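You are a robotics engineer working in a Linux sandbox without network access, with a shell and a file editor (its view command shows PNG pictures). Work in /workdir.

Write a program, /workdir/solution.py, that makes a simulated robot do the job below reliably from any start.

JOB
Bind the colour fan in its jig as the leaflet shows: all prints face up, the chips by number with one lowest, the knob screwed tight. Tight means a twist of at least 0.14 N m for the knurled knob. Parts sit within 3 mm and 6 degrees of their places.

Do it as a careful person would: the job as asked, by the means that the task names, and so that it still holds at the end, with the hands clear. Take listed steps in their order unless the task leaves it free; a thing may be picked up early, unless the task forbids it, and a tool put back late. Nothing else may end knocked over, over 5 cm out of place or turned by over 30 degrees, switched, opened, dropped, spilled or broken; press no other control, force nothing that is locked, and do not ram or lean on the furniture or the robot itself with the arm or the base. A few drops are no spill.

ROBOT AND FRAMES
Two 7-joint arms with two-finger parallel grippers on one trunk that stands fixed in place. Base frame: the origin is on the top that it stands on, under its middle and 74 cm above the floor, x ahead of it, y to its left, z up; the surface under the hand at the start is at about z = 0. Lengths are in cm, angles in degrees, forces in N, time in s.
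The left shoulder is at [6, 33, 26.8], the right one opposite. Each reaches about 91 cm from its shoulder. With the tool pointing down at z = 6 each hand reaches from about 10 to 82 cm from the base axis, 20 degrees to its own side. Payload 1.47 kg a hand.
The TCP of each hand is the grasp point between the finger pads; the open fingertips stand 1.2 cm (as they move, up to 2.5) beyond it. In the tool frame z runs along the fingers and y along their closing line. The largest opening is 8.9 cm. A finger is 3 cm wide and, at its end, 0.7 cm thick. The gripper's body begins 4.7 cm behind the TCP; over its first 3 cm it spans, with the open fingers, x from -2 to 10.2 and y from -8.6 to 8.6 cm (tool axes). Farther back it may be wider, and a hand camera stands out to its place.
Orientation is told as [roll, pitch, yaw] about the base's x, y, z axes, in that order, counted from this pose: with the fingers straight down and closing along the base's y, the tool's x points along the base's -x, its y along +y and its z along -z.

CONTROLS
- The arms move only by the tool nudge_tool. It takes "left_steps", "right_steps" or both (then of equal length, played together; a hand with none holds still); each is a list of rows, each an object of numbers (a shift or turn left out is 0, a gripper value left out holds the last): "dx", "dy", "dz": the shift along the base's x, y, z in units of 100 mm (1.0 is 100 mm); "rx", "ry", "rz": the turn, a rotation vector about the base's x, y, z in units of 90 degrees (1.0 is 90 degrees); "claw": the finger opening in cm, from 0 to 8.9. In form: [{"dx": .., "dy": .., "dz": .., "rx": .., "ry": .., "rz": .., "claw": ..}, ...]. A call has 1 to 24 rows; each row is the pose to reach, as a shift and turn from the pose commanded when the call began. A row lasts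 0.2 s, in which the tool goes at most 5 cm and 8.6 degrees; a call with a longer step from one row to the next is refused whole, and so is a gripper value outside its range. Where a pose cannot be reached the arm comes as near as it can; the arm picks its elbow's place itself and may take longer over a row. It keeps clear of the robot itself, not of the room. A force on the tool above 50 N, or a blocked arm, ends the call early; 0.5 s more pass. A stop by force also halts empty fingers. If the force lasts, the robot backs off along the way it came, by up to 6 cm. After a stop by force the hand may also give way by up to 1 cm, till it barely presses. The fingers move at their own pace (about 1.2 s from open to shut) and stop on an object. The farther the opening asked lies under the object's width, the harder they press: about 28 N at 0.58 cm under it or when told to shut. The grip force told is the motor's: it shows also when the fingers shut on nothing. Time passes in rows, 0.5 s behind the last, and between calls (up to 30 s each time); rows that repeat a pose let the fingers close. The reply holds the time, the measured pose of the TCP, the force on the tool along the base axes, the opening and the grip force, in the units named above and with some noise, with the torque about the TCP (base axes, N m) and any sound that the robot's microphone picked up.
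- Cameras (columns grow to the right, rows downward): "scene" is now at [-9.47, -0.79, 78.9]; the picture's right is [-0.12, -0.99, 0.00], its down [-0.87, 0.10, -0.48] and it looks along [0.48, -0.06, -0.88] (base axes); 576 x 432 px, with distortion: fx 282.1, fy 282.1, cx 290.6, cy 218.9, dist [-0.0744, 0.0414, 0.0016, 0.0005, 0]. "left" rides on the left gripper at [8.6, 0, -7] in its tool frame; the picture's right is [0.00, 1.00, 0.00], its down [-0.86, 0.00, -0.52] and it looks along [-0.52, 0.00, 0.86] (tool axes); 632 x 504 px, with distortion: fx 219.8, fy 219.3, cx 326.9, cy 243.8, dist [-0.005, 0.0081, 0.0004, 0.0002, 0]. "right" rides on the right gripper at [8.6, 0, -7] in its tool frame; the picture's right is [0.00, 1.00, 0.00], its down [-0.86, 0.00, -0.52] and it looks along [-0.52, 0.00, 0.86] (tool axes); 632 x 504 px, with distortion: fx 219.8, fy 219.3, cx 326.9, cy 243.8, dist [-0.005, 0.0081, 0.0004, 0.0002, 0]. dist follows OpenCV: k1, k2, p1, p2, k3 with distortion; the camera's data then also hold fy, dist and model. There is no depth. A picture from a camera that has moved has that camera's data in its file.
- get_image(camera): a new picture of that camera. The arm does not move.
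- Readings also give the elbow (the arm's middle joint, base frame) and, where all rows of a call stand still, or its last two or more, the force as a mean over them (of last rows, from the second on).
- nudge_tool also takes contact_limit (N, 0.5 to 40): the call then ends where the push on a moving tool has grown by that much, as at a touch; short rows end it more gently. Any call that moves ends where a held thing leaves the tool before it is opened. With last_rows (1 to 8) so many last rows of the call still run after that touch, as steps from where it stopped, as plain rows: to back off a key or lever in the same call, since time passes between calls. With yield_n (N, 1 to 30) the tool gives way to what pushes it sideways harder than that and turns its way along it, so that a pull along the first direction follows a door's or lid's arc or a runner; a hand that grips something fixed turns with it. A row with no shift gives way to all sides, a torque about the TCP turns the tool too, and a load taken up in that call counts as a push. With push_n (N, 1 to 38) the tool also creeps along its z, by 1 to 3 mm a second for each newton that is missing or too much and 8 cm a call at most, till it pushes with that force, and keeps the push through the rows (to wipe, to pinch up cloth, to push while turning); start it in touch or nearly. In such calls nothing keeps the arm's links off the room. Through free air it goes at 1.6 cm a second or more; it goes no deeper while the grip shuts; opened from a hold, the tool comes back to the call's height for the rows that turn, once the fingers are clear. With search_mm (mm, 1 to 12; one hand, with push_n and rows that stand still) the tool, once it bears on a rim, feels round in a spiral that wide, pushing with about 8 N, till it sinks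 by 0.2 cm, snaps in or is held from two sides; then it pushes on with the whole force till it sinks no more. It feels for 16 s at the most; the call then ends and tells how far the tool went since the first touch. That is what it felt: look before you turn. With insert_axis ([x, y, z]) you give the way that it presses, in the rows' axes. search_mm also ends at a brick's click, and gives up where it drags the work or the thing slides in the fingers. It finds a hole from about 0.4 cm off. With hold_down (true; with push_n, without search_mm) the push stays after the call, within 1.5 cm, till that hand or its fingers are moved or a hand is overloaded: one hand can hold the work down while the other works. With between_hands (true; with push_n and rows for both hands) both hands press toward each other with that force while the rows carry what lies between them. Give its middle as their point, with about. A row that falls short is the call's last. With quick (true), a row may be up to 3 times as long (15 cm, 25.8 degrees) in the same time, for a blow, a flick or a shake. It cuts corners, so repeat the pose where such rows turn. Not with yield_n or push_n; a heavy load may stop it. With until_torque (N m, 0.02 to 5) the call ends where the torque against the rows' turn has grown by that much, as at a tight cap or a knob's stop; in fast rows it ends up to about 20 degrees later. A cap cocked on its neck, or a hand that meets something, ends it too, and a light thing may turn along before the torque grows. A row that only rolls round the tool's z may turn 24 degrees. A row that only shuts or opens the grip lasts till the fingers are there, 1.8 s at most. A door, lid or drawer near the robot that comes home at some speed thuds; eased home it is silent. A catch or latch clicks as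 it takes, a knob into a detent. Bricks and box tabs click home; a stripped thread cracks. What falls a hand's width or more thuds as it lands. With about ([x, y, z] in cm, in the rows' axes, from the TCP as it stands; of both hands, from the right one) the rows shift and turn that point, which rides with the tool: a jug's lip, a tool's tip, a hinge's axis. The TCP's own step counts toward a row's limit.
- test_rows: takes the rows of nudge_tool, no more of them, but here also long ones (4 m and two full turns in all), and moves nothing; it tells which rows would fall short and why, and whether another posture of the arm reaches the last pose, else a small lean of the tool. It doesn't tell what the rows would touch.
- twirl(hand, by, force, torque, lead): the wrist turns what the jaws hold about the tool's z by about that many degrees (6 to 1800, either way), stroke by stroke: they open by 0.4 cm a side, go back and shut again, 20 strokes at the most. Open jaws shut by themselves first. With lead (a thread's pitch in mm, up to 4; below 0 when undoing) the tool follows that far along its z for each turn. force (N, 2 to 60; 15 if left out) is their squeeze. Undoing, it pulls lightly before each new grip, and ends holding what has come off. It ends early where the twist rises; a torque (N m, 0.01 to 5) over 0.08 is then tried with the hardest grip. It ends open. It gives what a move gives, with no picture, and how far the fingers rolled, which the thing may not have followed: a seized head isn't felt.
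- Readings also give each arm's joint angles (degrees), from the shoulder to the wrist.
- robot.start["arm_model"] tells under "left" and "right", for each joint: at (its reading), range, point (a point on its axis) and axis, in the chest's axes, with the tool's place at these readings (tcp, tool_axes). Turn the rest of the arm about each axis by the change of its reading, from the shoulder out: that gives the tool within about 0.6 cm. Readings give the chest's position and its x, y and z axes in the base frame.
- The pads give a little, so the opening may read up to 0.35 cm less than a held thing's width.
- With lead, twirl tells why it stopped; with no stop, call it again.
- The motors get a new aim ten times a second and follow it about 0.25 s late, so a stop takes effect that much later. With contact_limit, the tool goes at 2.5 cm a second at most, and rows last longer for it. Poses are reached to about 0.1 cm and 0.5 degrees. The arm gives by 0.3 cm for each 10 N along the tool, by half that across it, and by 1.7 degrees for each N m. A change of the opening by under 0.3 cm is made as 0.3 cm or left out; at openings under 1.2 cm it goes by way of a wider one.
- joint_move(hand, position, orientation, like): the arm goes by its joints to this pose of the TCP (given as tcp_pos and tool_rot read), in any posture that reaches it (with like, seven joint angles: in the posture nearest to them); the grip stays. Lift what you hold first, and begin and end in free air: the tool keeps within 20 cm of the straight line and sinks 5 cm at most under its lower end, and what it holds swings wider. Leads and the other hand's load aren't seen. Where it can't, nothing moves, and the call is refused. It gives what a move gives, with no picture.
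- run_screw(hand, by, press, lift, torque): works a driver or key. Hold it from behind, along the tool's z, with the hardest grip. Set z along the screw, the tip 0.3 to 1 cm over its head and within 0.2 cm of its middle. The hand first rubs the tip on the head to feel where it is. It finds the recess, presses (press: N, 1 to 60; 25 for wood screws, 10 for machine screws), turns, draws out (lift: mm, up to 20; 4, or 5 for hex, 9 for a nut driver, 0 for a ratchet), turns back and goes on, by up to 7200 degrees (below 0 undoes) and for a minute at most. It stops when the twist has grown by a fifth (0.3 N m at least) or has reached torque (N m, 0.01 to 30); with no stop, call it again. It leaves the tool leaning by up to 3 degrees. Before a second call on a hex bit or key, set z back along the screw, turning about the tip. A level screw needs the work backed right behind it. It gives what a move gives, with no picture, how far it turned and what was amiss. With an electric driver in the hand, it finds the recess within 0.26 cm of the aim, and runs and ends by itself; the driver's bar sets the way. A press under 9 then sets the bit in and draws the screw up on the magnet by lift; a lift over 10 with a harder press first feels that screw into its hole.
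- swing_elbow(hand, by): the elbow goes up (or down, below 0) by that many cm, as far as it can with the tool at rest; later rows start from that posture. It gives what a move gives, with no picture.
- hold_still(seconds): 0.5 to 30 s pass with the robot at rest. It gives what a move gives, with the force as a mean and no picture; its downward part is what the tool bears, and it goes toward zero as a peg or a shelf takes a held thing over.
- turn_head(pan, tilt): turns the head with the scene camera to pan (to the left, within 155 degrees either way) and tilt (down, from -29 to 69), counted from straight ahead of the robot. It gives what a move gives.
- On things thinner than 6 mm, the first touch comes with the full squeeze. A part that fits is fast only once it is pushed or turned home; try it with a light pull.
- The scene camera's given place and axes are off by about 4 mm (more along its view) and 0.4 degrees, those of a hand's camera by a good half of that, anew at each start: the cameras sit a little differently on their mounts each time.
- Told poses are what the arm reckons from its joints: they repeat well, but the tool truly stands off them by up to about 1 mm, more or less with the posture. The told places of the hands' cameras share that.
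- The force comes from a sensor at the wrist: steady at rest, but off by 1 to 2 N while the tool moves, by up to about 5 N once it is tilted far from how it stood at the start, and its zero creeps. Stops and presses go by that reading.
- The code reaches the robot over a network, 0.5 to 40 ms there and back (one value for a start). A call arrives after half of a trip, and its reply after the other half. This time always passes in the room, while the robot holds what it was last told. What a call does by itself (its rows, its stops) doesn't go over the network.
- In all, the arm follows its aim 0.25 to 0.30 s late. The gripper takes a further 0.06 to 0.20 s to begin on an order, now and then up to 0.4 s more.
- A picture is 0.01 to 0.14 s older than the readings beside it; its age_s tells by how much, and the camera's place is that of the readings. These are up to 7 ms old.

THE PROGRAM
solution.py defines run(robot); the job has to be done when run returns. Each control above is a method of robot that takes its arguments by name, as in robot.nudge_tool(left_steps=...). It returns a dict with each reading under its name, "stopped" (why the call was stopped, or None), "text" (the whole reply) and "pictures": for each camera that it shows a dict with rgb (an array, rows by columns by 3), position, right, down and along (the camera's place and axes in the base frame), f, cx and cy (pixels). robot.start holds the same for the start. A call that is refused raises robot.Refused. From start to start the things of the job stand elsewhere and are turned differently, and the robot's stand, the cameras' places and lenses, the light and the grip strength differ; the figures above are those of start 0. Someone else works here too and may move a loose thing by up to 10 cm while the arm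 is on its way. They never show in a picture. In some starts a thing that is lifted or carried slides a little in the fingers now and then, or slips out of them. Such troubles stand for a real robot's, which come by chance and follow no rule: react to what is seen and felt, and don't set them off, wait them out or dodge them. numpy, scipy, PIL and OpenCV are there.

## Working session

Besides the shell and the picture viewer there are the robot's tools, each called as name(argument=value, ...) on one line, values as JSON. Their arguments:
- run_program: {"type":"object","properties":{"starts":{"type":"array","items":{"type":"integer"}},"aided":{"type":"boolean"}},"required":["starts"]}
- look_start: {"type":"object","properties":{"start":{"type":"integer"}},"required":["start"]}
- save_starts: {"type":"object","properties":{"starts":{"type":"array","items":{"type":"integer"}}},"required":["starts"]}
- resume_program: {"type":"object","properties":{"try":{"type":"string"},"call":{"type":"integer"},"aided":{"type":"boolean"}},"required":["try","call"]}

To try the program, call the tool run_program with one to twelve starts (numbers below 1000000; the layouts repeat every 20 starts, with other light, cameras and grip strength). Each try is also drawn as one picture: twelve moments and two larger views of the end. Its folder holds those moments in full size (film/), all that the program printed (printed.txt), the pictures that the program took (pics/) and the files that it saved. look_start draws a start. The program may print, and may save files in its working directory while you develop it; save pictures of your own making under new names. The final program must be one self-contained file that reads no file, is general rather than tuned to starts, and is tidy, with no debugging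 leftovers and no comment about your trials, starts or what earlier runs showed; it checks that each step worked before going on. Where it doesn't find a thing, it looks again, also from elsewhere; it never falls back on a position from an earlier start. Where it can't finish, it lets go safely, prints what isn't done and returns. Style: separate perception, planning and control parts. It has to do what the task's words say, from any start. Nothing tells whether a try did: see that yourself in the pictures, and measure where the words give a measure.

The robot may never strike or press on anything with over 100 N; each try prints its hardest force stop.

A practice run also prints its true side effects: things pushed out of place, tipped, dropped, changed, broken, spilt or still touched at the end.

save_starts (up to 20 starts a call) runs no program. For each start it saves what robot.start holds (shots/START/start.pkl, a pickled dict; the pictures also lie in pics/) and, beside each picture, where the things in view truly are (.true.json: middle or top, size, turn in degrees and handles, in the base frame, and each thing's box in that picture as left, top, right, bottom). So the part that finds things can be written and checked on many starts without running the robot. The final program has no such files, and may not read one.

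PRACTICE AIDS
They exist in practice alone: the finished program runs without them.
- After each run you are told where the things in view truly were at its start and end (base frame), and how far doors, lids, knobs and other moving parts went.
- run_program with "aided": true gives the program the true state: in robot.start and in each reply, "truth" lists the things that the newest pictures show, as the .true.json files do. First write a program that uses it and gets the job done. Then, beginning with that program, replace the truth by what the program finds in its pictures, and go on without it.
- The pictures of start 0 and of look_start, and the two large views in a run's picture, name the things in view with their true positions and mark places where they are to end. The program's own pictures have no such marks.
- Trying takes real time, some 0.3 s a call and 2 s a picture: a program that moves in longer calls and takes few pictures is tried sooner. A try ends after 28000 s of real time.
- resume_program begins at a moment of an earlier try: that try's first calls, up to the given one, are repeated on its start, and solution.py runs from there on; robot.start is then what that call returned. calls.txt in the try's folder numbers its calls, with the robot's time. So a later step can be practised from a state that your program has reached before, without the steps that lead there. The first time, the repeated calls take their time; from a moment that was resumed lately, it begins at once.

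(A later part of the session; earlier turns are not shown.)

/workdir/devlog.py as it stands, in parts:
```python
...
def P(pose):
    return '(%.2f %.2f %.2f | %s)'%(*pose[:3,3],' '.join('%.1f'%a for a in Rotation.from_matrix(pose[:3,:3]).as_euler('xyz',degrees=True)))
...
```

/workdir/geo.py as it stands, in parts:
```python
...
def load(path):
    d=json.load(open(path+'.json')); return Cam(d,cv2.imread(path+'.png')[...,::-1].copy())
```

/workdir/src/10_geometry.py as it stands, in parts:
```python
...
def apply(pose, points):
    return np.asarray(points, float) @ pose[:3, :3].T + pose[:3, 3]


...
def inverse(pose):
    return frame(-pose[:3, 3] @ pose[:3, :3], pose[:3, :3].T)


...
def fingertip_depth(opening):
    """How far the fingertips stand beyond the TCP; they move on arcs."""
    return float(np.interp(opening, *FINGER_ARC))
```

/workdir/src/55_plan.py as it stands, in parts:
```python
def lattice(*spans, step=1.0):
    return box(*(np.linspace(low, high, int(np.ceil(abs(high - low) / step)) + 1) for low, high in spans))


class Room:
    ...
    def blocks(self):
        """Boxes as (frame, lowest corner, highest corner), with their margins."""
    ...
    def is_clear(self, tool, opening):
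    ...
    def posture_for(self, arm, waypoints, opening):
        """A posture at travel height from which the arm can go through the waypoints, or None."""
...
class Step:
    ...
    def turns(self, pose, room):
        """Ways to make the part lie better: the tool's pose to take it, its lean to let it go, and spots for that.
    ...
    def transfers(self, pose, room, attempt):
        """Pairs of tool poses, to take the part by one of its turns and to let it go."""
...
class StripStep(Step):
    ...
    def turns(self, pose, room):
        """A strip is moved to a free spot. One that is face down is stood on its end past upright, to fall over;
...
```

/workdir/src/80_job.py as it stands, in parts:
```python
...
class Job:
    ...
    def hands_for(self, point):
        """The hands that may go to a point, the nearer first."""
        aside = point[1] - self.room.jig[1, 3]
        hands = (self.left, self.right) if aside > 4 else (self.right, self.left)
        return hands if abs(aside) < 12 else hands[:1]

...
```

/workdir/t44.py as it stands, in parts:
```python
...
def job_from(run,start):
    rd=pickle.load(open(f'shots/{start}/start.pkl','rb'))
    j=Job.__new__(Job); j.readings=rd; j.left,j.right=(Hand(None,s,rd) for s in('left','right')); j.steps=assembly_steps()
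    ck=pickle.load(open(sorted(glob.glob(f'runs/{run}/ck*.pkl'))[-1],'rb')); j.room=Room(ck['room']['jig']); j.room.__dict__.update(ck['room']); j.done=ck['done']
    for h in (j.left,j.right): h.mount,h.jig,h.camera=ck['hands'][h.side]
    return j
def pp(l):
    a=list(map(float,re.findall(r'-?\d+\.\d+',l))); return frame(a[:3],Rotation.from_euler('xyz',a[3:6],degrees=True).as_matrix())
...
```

```bash
cd /workdir && cat pl.sh hl.sh && ./pl.sh 031 0 "chip 2" 60 200
```

```text
#!/bin/bash
# pl.sh run start part [n] [cols]: summary of one part's step
f=$(ls -d runs/$1*_start$2)/log.txt
awk -v p="========= $3" '$0==p{on=1;next} /^=====/{if(on)exit} on' $f | grep -E "CHAOS|RESULT|MISHAP|^drag|^fetch|^tamp|^confirm|^check|FAILED|push_n.*contact" | sed -E 's/ q -?[0-9]+ .*(STOP|$)/ \1/; s/.*push_n.* t [0-9.]+ ([-0-9. ]+)\|.* F ([-0-9. ]+) Tz.*/   end \1 F \2/; s/(back cover|title cover|chip [0-9]+|washer|knob) //; s/^confirm .*->/confirm/; s/^(fetch [a-z]+) \([^)]*\)/\1/; s/180.0/180/g; s/ -?0\.0\b/ 0/g' | cut -c1-${5:-130} | head -${4:-30}
#!/bin/bash
# hl.sh run start from-pattern to-pattern [cols]
f=$(ls -d runs/$1*_start$2)/log.txt
sed -E 's/ q -?[0-9]+ -?[0-9]+ -?[0-9]+ -?[0-9]+ -?[0-9]+ -?[0-9]+ -?[0-9]+//; s/\{.contact_limit.: 3\}/CL/; s/ Tz [-0-9.]+//; s/ +/ /g; s/stopped in row//; s/\((left|right) hand\)//; s/; the commanded pose is now the measured one//' $f | awk -v p="$3" -v e="$4" 'on&&e!=""&&index($0,e){exit} index($0,p){on=1} on' | cut -c1-${5:-170}
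fetch left take (32.45 14.61 3.98 | -180 -55.0 -177.0) leave (43.58 -6.10 9.88 | 180 55.0 90.0)
confirm (26.89 14.45 2.24 | 0 0 3.2) 1.0
RESULT (12.39 -0.85 0.00 | 180 0 89.9) 0.98
CHAOS flipped chip 2
fetch right take (43.47 -6.93 2.15 | 180 0 89.9) leave (43.58 -6.07 2.50 | 180 0 90.0)
confirm (43.48 -7.00 0.00 | 180 0 89.9) 1.0
RESULT (12.49 0.04 0.00 | 180 0 89.6) 1.0
fetch right take (43.57 -6.03 2.15 | -180 0 -90.4) leave (43.58 -6.07 2.50 | 180 0 90.0)
confirm (43.60 -6.02 0.00 | 180 0 89.6) 0.87
RESULT (12.47 -0.02 0.00 | -180 0 -90.0) 0.95
fetch right take (43.55 -8.09 2.15 | 180 0 -90.0) leave (43.58 -4.07 2.50 | 180 0 90.0)
confirm (43.59 -5.97 0.00 | 180 0 -90.1) 1.0
RESULT (12.54 0.10 0.00 | 180 0 89.7) 0.95
drag right (43.61 -5.97 2.74 | 180 0 179.7) [[-0.0, -3.0]]
   end 43.63 -8.99 2.69  F -1.3 0.6 5.3
RESULT (12.76 -2.55 0.00 | 180 0 89.5) 1.0
fetch right take (43.84 -8.62 2.15 | 180 0 89.5) leave (43.58 -6.07 2.50 | 180 0 90.0)
confirm (43.87 -8.66 0.00 | 180 0 89.5) 1.0
RESULT (12.48 0.14 0.00 | 180 0 89.6) 0.99
fetch right take (43.56 -5.94 2.15 | 180 0 89.6) leave (43.58 -6.07 2.50 | 180 0 90.0)
confirm (43.57 -6.02 0.00 | 180 0 89.5) 1.0
RESULT (12.53 -0.01 0.00 | 180 0 89.8) 0.96
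fetch right take (43.61 -6.09 2.15 | -180 0 -90.2) leave (43.58 -6.07 2.50 | 180 0 90.0)
confirm (43.60 -6.09 0.00 | 180 0 89.8) 0.94
RESULT (12.46 -0.08 0.00 | 180 0 -89.8) 0.93
fetch right take (43.55 -8.15 2.15 | 180 0 -89.9) leave (43.58 -4.07 2.50 | 180 0 90.0)
confirm (43.54 -6.07 0.00 | 180 0 -90.0) 1.0
RESULT (12.56 0.03 0.00 | 180 0 89.9) 0.97
drag right (43.64 -6.04 2.74 | 180 0 179.9) [[-0.0, -3.0]]
   end 43.71 -8.99 2.68  F -0.1 0.9 5.0
RESULT (12.79 -2.46 0.00 | -180 0 89.8) 1.0
fetch right take (43.87 -8.54 2.15 | 180 0 89.8) leave (43.58 -6.07 2.50 | 180 0 90.0)
confirm (43.88 -8.57 0.00 | 180 0 89.9) 1.0
RESULT (12.51 0.04 0.00 | 180 0 89.6) 0.96
fetch right take (43.59 -6.03 2.15 | 180 0 89.6) leave (43.58 -6.07 2.50 | 180 0 90.0)
confirm (43.62 -6.07 0.00 | 180 0 89.5) 1.0
RESULT (12.54 -0.09 0.00 | 180 0 89.8) 1.0
fetch right take (43.62 -6.16 2.15 | -180 0 -90.2) leave (43.58 -6.07 2.50 | 180 0 90.0)
confirm (43.61 -6.14 0.00 | 180 0 89.9) 0.86
RESULT (12.50 -0.06 0.00 | 180 0 -89.8) 1.0
fetch right take (43.58 -8.13 2.15 | 180 0 -89.9) leave (43.58 -4.07 2.50 | 180 0 90.0)
confirm (43.64 -6.06 -0.00 | 180 0 -89.9) 1.0
FAILED the could not be put in place
```

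```bash
cd /workdir && cat t44.py | head -50; cat devlog.py; cat src/00_head.py
```

```text
from dev import *
import re
# which drag is planned for the poses seen in chaos runs
def job_from(run,start):
    rd=pickle.load(open(f'shots/{start}/start.pkl','rb'))
    j=Job.__new__(Job); j.readings=rd; j.left,j.right=(Hand(None,s,rd) for s in('left','right')); j.steps=assembly_steps()
    ck=pickle.load(open(sorted(glob.glob(f'runs/{run}/ck*.pkl'))[-1],'rb')); j.room=Room(ck['room']['jig']); j.room.__dict__.update(ck['room']); j.done=ck['done']
    for h in (j.left,j.right): h.mount,h.jig,h.camera=ck['hands'][h.side]
    return j
def pp(l):
    a=list(map(float,re.findall(r'-?\d+\.\d+',l))); return frame(a[:3],Rotation.from_euler('xyz',a[3:6],degrees=True).as_matrix())
def plan_drag(j,step,pose,attempt=0):
    for k,(route,press,hand) in enumerate(product(rolled(j.room.escapes(pose),attempt),step.presses(pose),j.hands_for(pose[:3,3]))):
        way=[shifted(press,s) for s in np.cumsum([np.zeros(3),*route],0)]
        if j.room.posture_for(hand.arm,way,0.0) is not None: return k,hand.side,P(inverse(j.room.jig)@press),np.array(route)[:,:2].round(1).tolist()
if __name__=='__main__':
  for s in (0,2,5,8,14,16):
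    run=f'026_start{s}'; j=job_from(run,s)
    L=open(f'runs/{run}/log.txt').read().split('\n')
    i=max(k for k,l in enumerate(L) if 'CHAOS drop' in l)
    l=[l for l in L[i:] if l.startswith('RESULT')][0]; l=l[l.index('('):]
    t=time.time(); print(s,l,plan_drag(j,j.steps[j.done],j.room.jig@pp(l)),'%.1fs'%(time.time()-t))
# ---- development only ----
import pickle as _pk, time as _tm
_LOG=open('log.txt','w')
def log(*a):
    print(*[P(x) if getattr(x,'shape',0)==(4,4) else np.round(x,2).tolist() if isinstance(x,(np.ndarray,float)) else x for x in a],file=_LOG,flush=True)
def P(pose):
    return '(%.2f %.2f %.2f | %s)'%(*pose[:3,3],' '.join('%.1f'%a for a in Rotation.from_matrix(pose[:3,:3]).as_euler('xyz',degrees=True)))
_N=[0,0]
_call0=Hand.call
def _call(self,control,**a):
    _N[0]+=1
    try: r=_call0(self,control,**a)
    except Mishap as e:
        log('  #%d'%_N[0],self.side,control,'REFUSED',str(e)[:300]); raise
    s=self.side
    extra=[l for l in r['text'].split('\n') if not l.startswith(('left_','right_','clock','chest','head pan','left joints','right joints','stopped in'))]
    log('  #%d'%_N[0],s[0],control[:5],{k:v for k,v in a.items() if not k.endswith('steps') and k not in('like','hand','position','orientation')} or '','t',r['clock'],*r[s+'_tcp_pos'],'|',*r[s+'_tool_rot'],'F',*r[s+'_force'],'Tz',r[s+'_wrist_torque'][2],'gap',r[s+'_finger_gap'],r[s+'_finger_force'],'q',*np.round(r[s+'_joint angles']).astype(int).tolist(),'STOP' if r['stopped'] else '',(r['stopped'] or '').replace('the force on the tool changed by as much as was asked','TOUCH').replace("; the commanded pose now lies on the row's line, as far along as the tool got",'')[:200],' '.join(extra)[:400])
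    return r
Hand.call=_call
_look0=Hand.look
def _look(self,name=''):
    _N[0]+=1; _N[1]+=1
    v=_look0(self); v.number=_N[1]
    d={k:x for k,x in v.__dict__.items() if k not in('pixels','rgb','free','tones','brass')}; d['png']=cv2.imencode('.png',v.rgb)[1]; d['opening']=self.opening; d['side']=self.side
    _pk.dump(d,open('v%03d.pkl'%_N[1],'wb')); log('  #%d'%_N[0],'look',self.side,'v%03d'%_N[1],name)
    return v
Hand.look=_look
def resumed(robot,s):
    rd=_pk.load(open(f'/workdir/shots/{s}/start.pkl','rb')); L,R=Hand(robot,'left',rd),Hand(robot,'right',rd)
    log('start keys',list(robot.start.keys())); R.call('hold_still',seconds=0.5)
    return L,R

_run0=run
def run(robot):
    import traceback
    t=_tm.process_time()
    try: _run0(robot)
    except Exception: print(traceback.format_exc()[-900:])
    print('cpu %.0f calls %d looks %d'%(_tm.process_time()-t,_N[0],_N[1]))

import os as _os
def checkpoint(job):
    _pk.dump(dict(done=job.done,room=job.room.__dict__,busy=job.busy and job.busy.side,hands={h.side:(h.mount,h.jig,h.camera) for h in (job.left,job.right)},call=_N[0]),open('ck%02d.pkl'%job.done,'wb'))
def resume_from(folder,done,start):
    """Replaces Job's start by a saved state."""
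    def init(self,robot):
        self.robot=robot; self.readings=_pk.load(open(f'/workdir/shots/{start}/start.pkl','rb'))
        self.left,self.right=(Hand(robot,s,self.readings) for s in('left','right'))
        ck=_pk.load(open(f'/workdir/runs/{folder}/ck{done:02d}.pkl','rb'))
        self.steps=assembly_steps(); self.done=ck['done']; self.overviews={}; self.trail=[]
        self.room=Room(ck['room']['jig']); self.room.__dict__.update(ck['room'])
        for h in (self.left,self.right): h.mount,h.jig,h.camera=ck['hands'][h.side]
        self.busy=ck['busy'] and getattr(self,ck['busy'])
        self.readings.update({k:v for k,v in robot.start.items() if k!='arm_model'}); self.right.call('hold_still',seconds=0.5)
    Job.__init__=init; Job.prepare=lambda self:None
"""Binds the colour fan: post, back cover, chips 1 to 12, title cover, washer, knob."""

from contextlib import suppress
from functools import cached_property
from itertools import chain, product

import cv2
import numpy as np
from scipy.optimize import least_squares
from scipy.spatial.transform import Rotation

# All lengths are in cm, angles in degrees.

# The gripper: openings, and how far the fingertips then stand beyond the TCP.
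FINGER_ARC = ((0.0, 2.0, 3.6, 5.0, 6.0, 7.0, 8.9), (2.48, 2.53, 2.47, 2.31, 2.13, 1.9, 1.26))
PAD_WIDTH, PAD_TIP = 3.0, 2.5

# Heights of what a part can rest on.
TABLE_TOP, PLATE_TOP, RACK_TOP, WASHER_REST, RAIL_TOP = 0.0, 1.0, 1.2, 1.9, 2.0

# The jig, from the middle of its plate with x toward the guides.
POCKET_X, POCKET_FLOOR, BED_TOP, GUIDE_X, GUIDE_TOP = -4.25, 1.5, 2.0, 4.2, 6.0
STRIP_X, LEAFLET_X = -0.25, 20.5

# The parts.
STRIP_WIDTH, STRIP_HOLE_X, CHIP_THICKNESS, COVER_THICKNESS = 3.6, -4.0, 0.24, 0.3
POST_HEAD, POST_HEAD_HEIGHT, POST_WIDTH, POST_SHOULDER, POST_LENGTH = 1.6, 0.4, 0.8, 4.4, 5.5
WASHER_WIDTH, WASHER_THICKNESS, HOLE_WIDTH = 2.2, 0.4, 0.9
KNOB_WIDTH, KNOB_HEIGHT, THREAD_PITCH_MM = 2.4, 1.35, 1.25
POST_TOP = POCKET_FLOOR + POST_LENGTH

# Heights of the TCP on its way and of the underside of what it carries; limits of the arms.
TRAVEL_HEIGHT, CARRY_HEIGHT = 14.0, 7.8
JOINT_SLACK, LEFT_LIMIT, TRESPASS_LIMIT, TRUNK_RADIUS = 6.0, 51.0, 17.0, 11.0

# The places (ahead of the jig and to either side of it) from which the table is searched.
OVERVIEWS = ((-3, 21), (6, 25), (9, 0), (11, 14), (-7, 12), (-7, 33), (13, 36), (3, 45))

# The twist (N m) that the knob is tightened with; 0.14 counts as tight.
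KNOB_TWIST = 0.2

# How often a part is handled before the job is given up.
ATTEMPTS = 24

# The push (N) on a part that is dragged, the pull at which that ends, and the push on one that hangs on the post.
DRAG_FORCE, DRAG_LIMIT, TAMP_FORCE = 4.0, 16.0, 6.0

# The change of colour per pixel that makes a clear edge; how much larger a strip looks than it is.
EDGE_STRENGTH, EDGE_BLOOM = 4.0, 0.035

WOOD, STEEL, PAPER, INK = (130, 104, 78), (165, 163, 163), (228, 228, 228), (45, 46, 48)
CREAM, STRIPE_GREEN, PLATE_BLUE = (232, 220, 178), (60, 102, 92), (92, 103, 112)
CHIP_COLOURS = ((173, 55, 52), (210, 114, 55), (221, 187, 46), (62, 116, 68), (48, 132, 139), (58, 80, 164),
                (91, 62, 132), (214, 141, 169), (112, 80, 62), (89, 91, 98), (166, 169, 178), (217, 219, 223))

# The numbers on the chips' labels, in cells of 0.15 cm.
NUMBERS = """
......++.... ....++++.... ....+++..... .....++++... ...++++++... .....++.....
....+##+.... ...+####+... ...+####+... ....+###+... ...#####+... ...+####+...
....###+.... ...###+##... ...##+##+... ....+###+... ...##++++... ...##++##...
....+##+.... ...##++##... ...##.+##... ....####+... ...##+...... ...##+.#+...
.....+#+.... ...##++##... .....+##+... ....#+##+... ...#####.... ...##+......
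.....+##.... ......+#+... .....+##.... ...+#+##+... ...##+##+... ...##+##+...
.....+##.... .....+##+... .....+##+... ...+#.##+... ...++.+##... ...######...
.....+##.... .....##+.... ......+#+... ...##.##+... ......+##... ...##++##...
.....+##.... ....+#+..... ...##.+##... ...##+##+... ...##.+##... ...##++##...
.....+#+.... ...+##+..... ...##.+#+... ..+######... ...##++##... ...##++##...
.....+#+.... ...#####+... ...#####+... ...+++##+... ...#####+... ...#####+...
.....+#+.... ...######... ...+###+.... ......+#+... ...+####.... ...+####+...
...++++++... .....++..... .....++..... ..++...+++.. ...+++..++.. ..++...++...
...######... ...+####+... ....####+... .+##+.####+. ..+##+.+##.. .+##..####+.
...+++###... ...##+###... ...+##+#+... +###++##+##. .+###++###.. +###++##+##.
......##+... ...##.+##... ...##+.##... ++##+##+.##. .++##+++##.. ++##++#+.##+
.....+##.... ...##++#+... ...##+.##... ..##+##+.##. ...##+.+##.. ..##++#+.##+
.....##+.... ...+####+... ...##++##... ..##+##+.##. ...##+.+##.. ..##+...+##.
.....##+.... ...#####+... ...+#####... ..##+##+.##. ...##+.+##.. ..##....##+.
....+##..... ...##.+##... ....+++##... ..##+##+.##. ...##+.+##.. ..##...+##..
....##+..... ...##.+##... .......##... ..##+##+.##. ...##+.+##.. ..##..+##...
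....##+..... ...##++##... ...+#++##... ..##+##+.##. ...##+.+##.. ..##+.##+...
...+##+..... ...#####+... ...+####+... ..##++#####. ...##+.+##.. ..##.+##+++.
...+##...... ....####.... ....####.... ..##+.+###+. ...##+.+##.. ..##.+#####+
"""
```

```bash
cd /workdir && cat > t48.py <<'E'
from t44 import *
def job_at(run,start,done):
    j=job_from(run,start); ck=pickle.load(open(f'runs/{run}/ck{done:02d}.pkl','rb')); j.room.__dict__.update(ck['room']); j.done=done; return j
def plan_turn(j,step,pose,attempt=0,verbose=0):
    for k,((take,leave),hand) in enumerate(product(step.transfers(pose,j.room,attempt),j.hands_for(pose[:3,3]))):
        c=[j.room.is_clear(t,step.opening) for t in (take,leave)]
        ok=None
        if all(c):
            way=j.room.way(hand.arm,take,leave,apply(inverse(take)@pose,step.part.hull),step.opening)
            ok=j.room.posture_for(hand.arm,[take,*way],step.opening) is not None
        if k<verbose or ok: print(k,hand.side,P(inverse(j.room.jig)@take),P(inverse(j.room.jig)@leave),c,ok)
        if ok: return
E
python3 - <<'E'
from t48 import *
j=job_at('031_start0',0,3); st=j.steps[3]; print(j.room.stack_top)
plan_turn(j,st,j.room.jig@pp('(12.49 0.04 0.00 | 180.0 0.0 89.6)'),0,2)
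for take,lean,spots in st.turns(j.room.jig@pp('(12.49 0.04 0.00 | 180.0 0.0 89.6)'),j.room): print(P(inverse(j.room.jig)@take),lean,len(spots))
take,leave=next(st.transfers(j.room.jig@pp('(12.49 0.04 0.00 | 180.0 0.0 89.6)'),j.room,0))
tool=leave; opening=st.opening
half, tip = opening / 2, fingertip_depth(opening)
finger = np.vstack([lattice((-1.5, 1.5), (half, half + 0.7), (tip - 3.7, tip)),lattice((-1.5, 1.5), (half + 0.2, half + 2.6), (tip - 5.4, tip - 3.3))])
pts=np.vstack([apply(tool, finger), apply(tool, finger * (1, -1, 1))])
for pose,low,high in j.room.blocks():
    l=apply(inverse(pose),pts); m=((l>low)&(l<high)).all(-1); print(low,high,l[m][:3].round(2).tolist())
E
```

```text
2.54
0 right (12.49 0.04 2.15 | 180.0 0.0 89.6) (-0.20 -0.00 5.04 | -180.0 0.0 90.0) [True, False] None
1 left (12.49 0.04 2.15 | 180.0 0.0 89.6) (-0.20 -0.00 5.04 | -180.0 0.0 90.0) [True, False] None
24 right (12.49 0.04 2.15 | 180.0 0.0 89.6) (12.50 -0.00 2.50 | -180.0 0.0 90.0) [True, True] True
(12.49 0.04 2.15 | 180.0 0.0 89.6) 0 36
(12.49 0.04 2.15 | -180.0 0.0 -90.4) 0 36
(12.50 2.04 2.15 | 180.0 0.0 89.6) 0 36
(12.50 2.04 2.15 | -180.0 0.0 -90.4) 0 36
(12.48 -1.96 2.15 | 180.0 0.0 89.6) 0 36
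(12.48 -1.96 2.15 | -180.0 0.0 -90.4) 0 36
(12.52 3.64 2.15 | 180.0 0.0 89.6) 0 36
(12.52 3.64 2.15 | -180.0 0.0 -90.4) 0 36
(12.46 -3.56 2.15 | 180.0 0.0 89.6) 0 36
(12.46 -3.56 2.15 | -180.0 0.0 -90.4) 0 36
(3.35, -2.9, 0) (5.1, 2.9, 6.3) [[3.35, -1.5, 6.05], [4.15, -1.5, 6.05], [4.95, -1.5, 6.05]]
(-7.6, -5.6, -1) (7.6, 5.6, 0.65) []
(-5.8, -1.8, 0) (5.3, 1.8, 2.39) []
(-4.85, -0.6, 0) (-3.65, 0.6, 7.0) [[-3.75, -0.5, 6.75], [-3.75, -0.5, 6.05], [-4.55, -0.5, 6.75]]
(-1.5, -21.5, -2) (12, 25, 32) []
```

```bash
cd /workdir && for s in 0 5 11; do echo "--- $s"; ./pl.sh 031 $s "knob" 22 150; done
```

```text
--- 0
RESULT (11.17 -3.73 0.68 | 0 0 0) 0
RESULT (15.66 -34.33 1.88 | 0 0 0) 0.83
fetch right take (46.73 -40.41 3.95 | 180 0 0) leave (26.66 -6.04 8.75 | 180 0 -0.2)
confirm (46.65 -40.40 1.88 | 0 0 0) 0.8
CHAOS drop (-1.96 -3.84 8.48 | 0 0 0.2)
MISHAP CHAOS
RESULT (-2.06 -3.84 1.68 | 0 0 0) 0.64
RESULT (15.66 -34.33 1.88 | 0 0 0) 0
RESULT (11.67 -4.29 1.88 | 0 0 0) 0
RESULT (11.78 2.12 -0.31 | 0 0 0) 0
RESULT (-2.04 -3.92 1.68 | 0 0 0) 0.71
fetch right take (29.04 -9.99 3.75 | 180 0 -90.0) leave (26.66 -6.04 8.75 | 180 0 -0.2)
confirm (28.95 -6.89 1.68 | 0 0 -90.0) 0
MISHAP it is not where it was seen
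RESULT (-2.03 -3.87 1.68 | 0 0 0) 0.7
fetch right take (29.04 -9.94 3.75 | 180 0 90.0) leave (26.66 -6.04 8.75 | 180 0 -0.2)
confirm (29.01 -10.04 1.67 | 0 0 90.0) 0
MISHAP it is not where it was seen
RESULT (-2.04 -3.86 1.68 | 0 0 0) 0.71
fetch right take (29.04 -9.94 3.75 | 180 0 -90.0) leave (43.58 -6.07 2.75 | 180 0 90.0)
confirm (28.94 -6.89 1.68 | 0 0 0) 0
MISHAP it is not where it was seen
--- 5
RESULT (11.17 -5.02 1.28 | 0 0 0.2) 0
RESULT (11.87 3.97 1.88 | 0 0 0.2) 0
RESULT (13.84 -30.53 1.88 | 0 0 0.2) 0.75
fetch right take (44.79 -31.60 3.95 | 180 0 0) leave (26.65 -1.07 8.75 | 180 0 0.1)
confirm (44.76 -31.63 1.88 | 0 0 0) 0.73
CHAOS drop (-2.14 -3.61 8.45 | 0.2 0 0.2)
MISHAP CHAOS
RESULT (-2.24 -3.71 1.68 | 0 0 0.2) 0.77
fetch right take (28.80 -4.72 3.75 | 180 0 -90.2) leave (26.65 -1.07 8.75 | 180 0 0.1)
confirm (28.82 -4.70 1.67 | 0 0 -90.2) 0.81
CHAOS drop (-2.93 -2.19 8.46 | 0.1 -0.1 -55.4)
MISHAP CHAOS
RESULT (-2.12 -7.46 1.24 | 26.4 85.9 121.4) 0.84
RESULT (-2.16 -7.38 1.21 | 107.1 88.0 -158.1) 0.85
fetch right take (28.87 -8.39 3.91 | 180 0 -175.4) leave (43.55 -1.06 3.91 | 180 0 179.8)
confirm (28.82 -8.36 1.21 | 30.5 86.3 126.7) 0.86
RESULT (13.05 -0.85 1.88 | 0 0 0.2) 0
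RESULT (-2.16 -7.38 1.21 | 0 0 0.2) 0
RESULT (-2.71 -2.86 1.68 | 0 0 0.2) 0
RESULT (11.46 3.84 1.23 | 0 0 0.2) 0
RESULT (12.00 8.00 1.88 | 0 0 0.2) 0
RESULT (12.00 -8.00 1.88 | 0 0 0.2) 0
--- 11
RESULT (11.53 -5.23 1.88 | 0 0 -0.3) 0
RESULT (15.43 -35.45 1.88 | 0 0 -0.3) 0.85
fetch right take (46.38 -31.23 3.95 | 180 0 0) leave (26.64 4.04 8.51 | 180 0 0.1)
confirm (46.29 -31.27 1.88 | 0 0 0) 0.82
CHAOS drop (-1.11 -5.65 8.54 | 0 0 -0.1)
MISHAP CHAOS
RESULT (-0.96 -6.64 1.21 | -166.7 88.5 103.8) 0.86
fetch right take (29.83 -2.52 3.91 | 180 0 0.8) leave (43.25 4.20 3.91 | -180 0 -179.7)
confirm (29.84 -2.63 1.21 | -5.2 85.3 -91.4) 0.86
RESULT (12.45 -0.03 1.88 | 0 0 -0.3) 0
RESULT (-0.96 -6.64 1.21 | 0 0 -0.3) 0
RESULT (12.45 -6.03 0.68 | 0 0 -0.3) 0
RESULT (12.00 8.00 1.88 | 0 0 -0.3) 0
RESULT (3.00 0.00 1.68 | 0 0 -0.3) 0
RESULT (3.00 -8.00 1.88 | 0 0 -0.3) 0
RESULT (3.00 8.00 1.88 | 0 0 -0.3) 0
RESULT (12.00 -16.00 1.88 | 0 0 -0.3) 0
FAILED the is not to be found
```

View /workdir/runs/031_start0/film.png

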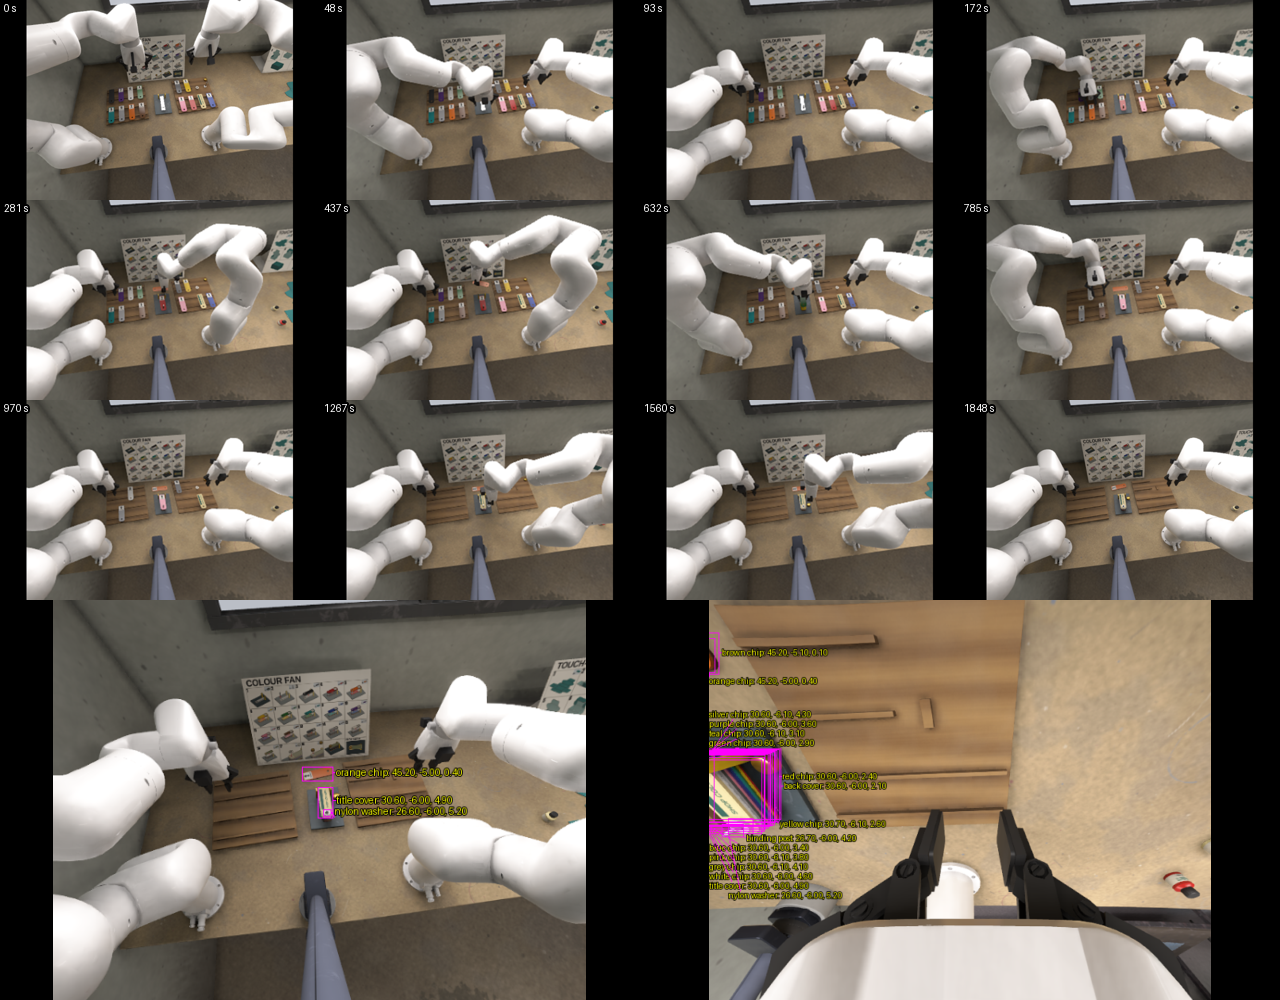

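```bash
cd /workdir && cat src/35_knob.py && cat dev.py | head -60 && cat t47.py; grep -n -B2 -A1 "^confirm knob" runs/031_start0/log.txt | grep -E "look|confirm" | cut -c1-150
```

```text
class Knob:
    """Pose: in the middle of the knob, z toward its closed top. It is told by its silhouette."""

    name, base = "knob", KNOB_HEIGHT / 2
    rests = RACK_TOP, TABLE_TOP
    sure, likely, clear = 0.65, 0.45, 0.65
    look_height = 7.5
    hull = np.vstack([ring(radius, z, 28) for radius, z in
                      ((1.12, -KNOB_HEIGHT / 2), (1.21, -0.5), (1.21, 0.46), (1.13, 0.6), (0.9, KNOB_HEIGHT / 2))])
    bearings = ring(1.0, count=32)[:, :2]

    def silhouette(self, view, pose):
        """The bearings in which the blob near a pose shows its own edge, and how far it reaches in them."""
        centre = view.project(pose[:3, 3])
        size = KNOB_WIDTH * view.focal[0] / np.linalg.norm(pose[:3, 3] - view.eye)
        near = [blob for blob in view.brass if np.linalg.norm(blob.mean(0) - centre) < size]
        blob = max(near, key=len, default=np.zeros((1, 2)))
        tips = blob[(blob @ self.bearings.T).argmax(0)]
        own = view.shows(tips + 2.5 * self.bearings) & bool(near)
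        return self.bearings[own], np.sum(tips * self.bearings, -1)[own] + 0.2

    def fit(self, views, pose, spread):
        """Refines a pose by a shift (base axes) and a tilt; the quality is low if the shapes differ."""
        silhouettes = [self.silhouette(view, pose) for view in views]
        if min(len(bearings) for bearings, _ in silhouettes) < 8:
            return pose, 0.0
        # A shift or a swelling of a whole silhouette tells less than its shape does.
        common = [np.c_[bearings, np.ones(len(bearings))] for bearings, _ in silhouettes]
        weights = [np.eye(len(modes)) - 0.8 * modes @ np.linalg.pinv(modes) for modes in common]

        def moved(values):
            return shifted(pose, values[:3]) @ frame(axes=spin(*values[3:]))

        def misses(values):
            points = apply(moved(values), self.hull)
            return np.concatenate([weight @ ((view.project(points) @ bearings.T).max(0) - reach)
                                   for view, (bearings, reach), weight in zip(views, silhouettes, weights)])
        spread = np.array(spread, float)
        values = least_squares(lambda v: np.r_[misses(v), 0.4 * v / spread], np.zeros(5), x_scale=spread,
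                               loss="soft_l1", f_scale=0.7, max_nfev=15).x
        pixel = np.mean([np.linalg.norm(pose[:3, 3] - view.eye) / view.focal[0] for view in views])
        return moved(values), ramp(np.abs(misses(values)).mean() * pixel, 0.13, 0.0)

    def hollowness(self, views, pose):
        """How clearly the hole shows in the lower face (above 0) or fails to (below 0)."""
        votes = 0.0
        for view in views:
            face = self.fit([view], pose, (0.3, 0.3, 0.3, 1, 1))[0] @ frame((0, 0, -KNOB_HEIGHT / 2))
            facing = -view.facing(face)
            hole, rim = (np.log(view.colours(apply(face, np.vstack([ring(radius) for radius in radii])))[:, 1] + 3)
                         for radii in ((0.12, 0.25, 0.38), (0.75,)))
            if facing > 0.3 and len(hole) > 30 and len(rim) > 10:
                darkness = np.percentile(rim, 20) - np.percentile(hole, 10) + 0.6 * hole.std()
                votes += facing * np.clip((darkness - 0.21) / 0.1, -1, 1)
        return votes

    def orient(self, views, pose):
        """The pose with the axis that the silhouettes tell, and the top at the end without a hole."""
        axes = [spin(z=bearing) @ spin(y=slope) for slope, step in ((5, 360), (45, 90), (85, 60))
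                for bearing in range(0, 180 if slope > 80 else 360, step)]
        fits = [self.fit(views, frame(pose[:3, 3], axis), (0.5, 0.5, 0.5, 40, 40)) for axis in axes]
        flat, flat_quality = self.fit(views, frame(pose[:3, 3]), (0.5, 0.5, 0.5, 0.1, 0.1))
        best, quality = best_of(fits)
        if flat_quality > quality - 0.055:
            best = flat
        ends = best, best @ frame(axes=spin(x=180))
        return max(ends, key=lambda end: self.hollowness(views, end) + 0.2 * end[:3, 2] @ pose[:3, 2]), quality

    def find(self, view, rest):
        found = []
        for blob in view.brass:
            centre = view.on_plane(blob.mean(0), rest + KNOB_HEIGHT / 2)
            radius = np.linalg.norm(view.project(apply(frame(centre), self.hull)) - blob.mean(0), axis=-1).max()
            if 0.3 < cv2.contourArea(blob.astype(np.float32)) / (np.pi * radius ** 2) < 1.3:
                found.append(self.orient([view], frame(centre)))
        return found

    def survey(self, views, pose):
        """The pose by pictures from several sides."""
        fits = [self.orient(views, pose)]
        if fits[0][1] < self.sure:
            fits += [self.orient(views, guess) for view in views for guess, _ in self.find(view, RACK_TOP)]
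        return best_of(fits)

    def bedded(self, views, pose, rests):
        """A pose set on the surface close beneath it."""
        underside = lowest(pose, self.hull)
        return shifted(pose, UP * (snapped(underside, rests, 0.5) - underside))

    def refit(self, views, pose):
        doubt = 0.1 if abs(pose[2, 2]) > 0.999 else 6
        return self.fit(views, pose, (0.3, 0.3, 0.01, doubt, doubt))

    def in_hand(self, view, pose):
        return self.fit([view], pose, (0.2, 0.2, 0.02, 0.5, 0.5))

    def seated(self, views, pose):
        return self.fit(views, pose, (0.05, 0.05, 0.3, 0.5, 0.5))


import glob,pickle,json,sys,time,os
exec(''.join(open(f).read() for f in sorted(glob.glob('/workdir/src/*.py'))))
from tools_montage import montage
from tr import truth
np.set_printoptions(precision=2,suppress=True,linewidth=160)
def _tool(d,h): return frame(d[h+'_tcp_pos'],Rotation.from_euler('xyz',d[h+'_tool_rot'],degrees=True).as_matrix()@TOOL_DOWN)
_c, _s = np.cos(np.radians(31.13)), np.sin(np.radians(31.13))
CAM0 = np.array([[0, -_c, -_s, 8.57], [1, 0, 0, 0], [0, -_s, _c, -7.06], [0, 0, 0, 1]])
def exv(run,n,mount=None,gap=8.89):
    d=pickle.load(open(f'runs/{run}/ex_{n}.pkl','rb')); h,p=list(d['pictures'].items())[0]
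    v=View(p,mount)
    if 'last' in d: return v.ride_on(_tool(d['last'],h),d['last'][h+'_finger_gap'],7)
    return v.ride_on(v.told@inverse(CAM0),gap,8)
def stv(s,h):
    d=pickle.load(open(f'shots/{s}/start.pkl','rb')); v=View(d['pictures'][h])
    return v if h=='scene' else v.ride_on(_tool(d,h),8.89,8)
def rv(run,n,mount=None):
    run=f'runs/{run}' if os.path.isdir(f'runs/{run}') else glob.glob(f'runs/{run}*')[0]
    d=pickle.load(open(f'{run}/v{n:03d}.pkl','rb')); v=View.__new__(View); v.__dict__.update(d)
    v.rgb=cv2.imdecode(d['png'],1); v.pixels=v.rgb.astype(np.float32); v.free=np.ones(v.rgb.shape[:2],np.uint8)
    v.findings={}; v.brightness=float(np.median(v.pixels[:300:4, ::4]))
    if mount is not None: v.pose=v.told@mount
    return v.ride_on(v.tool,d['opening'])
def P(pose):
    return '(%.2f %.2f %.2f | %s)'%(*pose[:3,3],' '.join('%.1f'%a for a in Rotation.from_matrix(pose[:3,:3]).as_euler('xyz',degrees=True)))
def draw(view,pix=(),sc=1,crop=None,mask=False,at=None):
    im=view.rgb[...,::-1].copy()
    if mask: im[view.free==0,2]=200
    o=np.zeros(2)
    if crop is not None:
        crop=np.array(crop)
        c=(np.vstack(pix).mean(0) if at is None else np.array(at)).round().astype(int); o=np.maximum(c-crop,0); im=im[o[1]:o[1]+2*crop[1],o[0]:o[0]+2*crop[0]]
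        if im.size==0: im=np.zeros((2*crop[1],2*crop[0],3),np.uint8)
    im=cv2.resize(im,None,fx=sc,fy=sc,interpolation=cv2.INTER_CUBIC)
    for k,Q in enumerate(pix):
        for p in Q:
            q=((p-o+0.5)*sc-0.5).round().astype(int)
            if 0<=q[0]<im.shape[1] and 0<=q[1]<im.shape[0]: cv2.circle(im,tuple(map(int,q)),1 if sc>1.5 else 0,[(0,255,0),(255,0,255),(0,255,255),(255,255,0)][k%4],-1)
    return im
def label(im,t): cv2.putText(im,str(t),(3,14),0,0.5,(0,0,0),3); cv2.putText(im,str(t),(3,14),0,0.5,(0,255,255),1); return im
def grid(view,pose,x0,x1,y0,y1,ppc,step=0.5,gamma=1):
    xs=np.arange(x1,x0,-1/ppc);ys=np.arange(y1,y0,-1/ppc)
    im=view.flatten(pose,xs,ys)[0][...,::-1]; im=(255*(im/255)**gamma).astype(np.uint8).copy()
    for x in np.arange(np.ceil(x0/step)*step,x1,step):
        r=int(round((x1-x)*ppc)); cv2.line(im,(0,r),(10,r),(0,255,0),1); cv2.putText(im,f'{x:g}',(12,r+4),0,0.35,(0,255,0),1)
    for y in np.arange(np.ceil(y0/step)*step,y1,step):
        r=int(round((y1-y)*ppc)); cv2.line(im,(r,0),(r,10),(0,255,0),1); cv2.putText(im,f'{y:g}',(r-10,22),0,0.35,(0,255,0),1)
    return im

COL='red orange yellow green teal blue purple pink brown grey silver white'.split()
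TN=['back cover']+[c+' chip' for c in COL]+['title cover']
from t46 import *
from t44 import job_from
# re-run the inspections of a step offline
def inspections(run,name):
    L=open(f'runs/{run}/log.txt').read().split(f'========= {name}\n')[1].split('=========')[0].split('\n'); ns=[]
    for l in L:
        m=re.search(r'look \w+ v(\d+)',l)
        if m: ns.append(int(m[1]))
        if l.startswith('inspect'): yield [rv(run,n) for n in ns[-3:]],pp(l[l.index('('):]),pp(l[l.index('->'):]),float(l.split()[-1]),ns[-3:]
if __name__=='__main__':
    run,name,n=sys.argv[1],sys.argv[2],int(sys.argv[3]); j=job_from(run,int(run.split('start')[1]))
    step=[s for s in j.steps if s.part.name==name][0]
    for k,(views,g,p,q,ns) in zip(range(n),inspections(run,name)):
        pose,q2=step.part.survey(views,g); b=step.part.bedded(views,pose,j.room.rests(step.part,pose))
        print(ns,'was',P(p),q,'now',P(b),'%.2f'%q2)
1133-  #825 look right v197 
1134:confirm knob (46.73 -40.41 1.88 | 0.0 0.0 0.0) -> (46.65 -40.40 1.88 | 0.0 0.0 0.0) 0.8
1233-  #905 look right v216 
1234:confirm knob (29.04 -9.99 1.68 | 0.0 0.0 -90.0) -> (28.95 -6.89 1.68 | -0.0 -0.0 -90.0) 0.0
1254-  #921 look right v220 
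1255:confirm knob (29.04 -9.94 1.68 | 0.0 0.0 90.0) -> (29.01 -10.04 1.67 | 0.0 -0.0 90.0) 0.0
1275-  #937 look right v224 
1276:confirm knob (29.04 -9.94 1.68 | -0.0 -0.0 0.0) -> (28.94 -6.89 1.68 | -0.0 -0.0 0.0) 0.0
```

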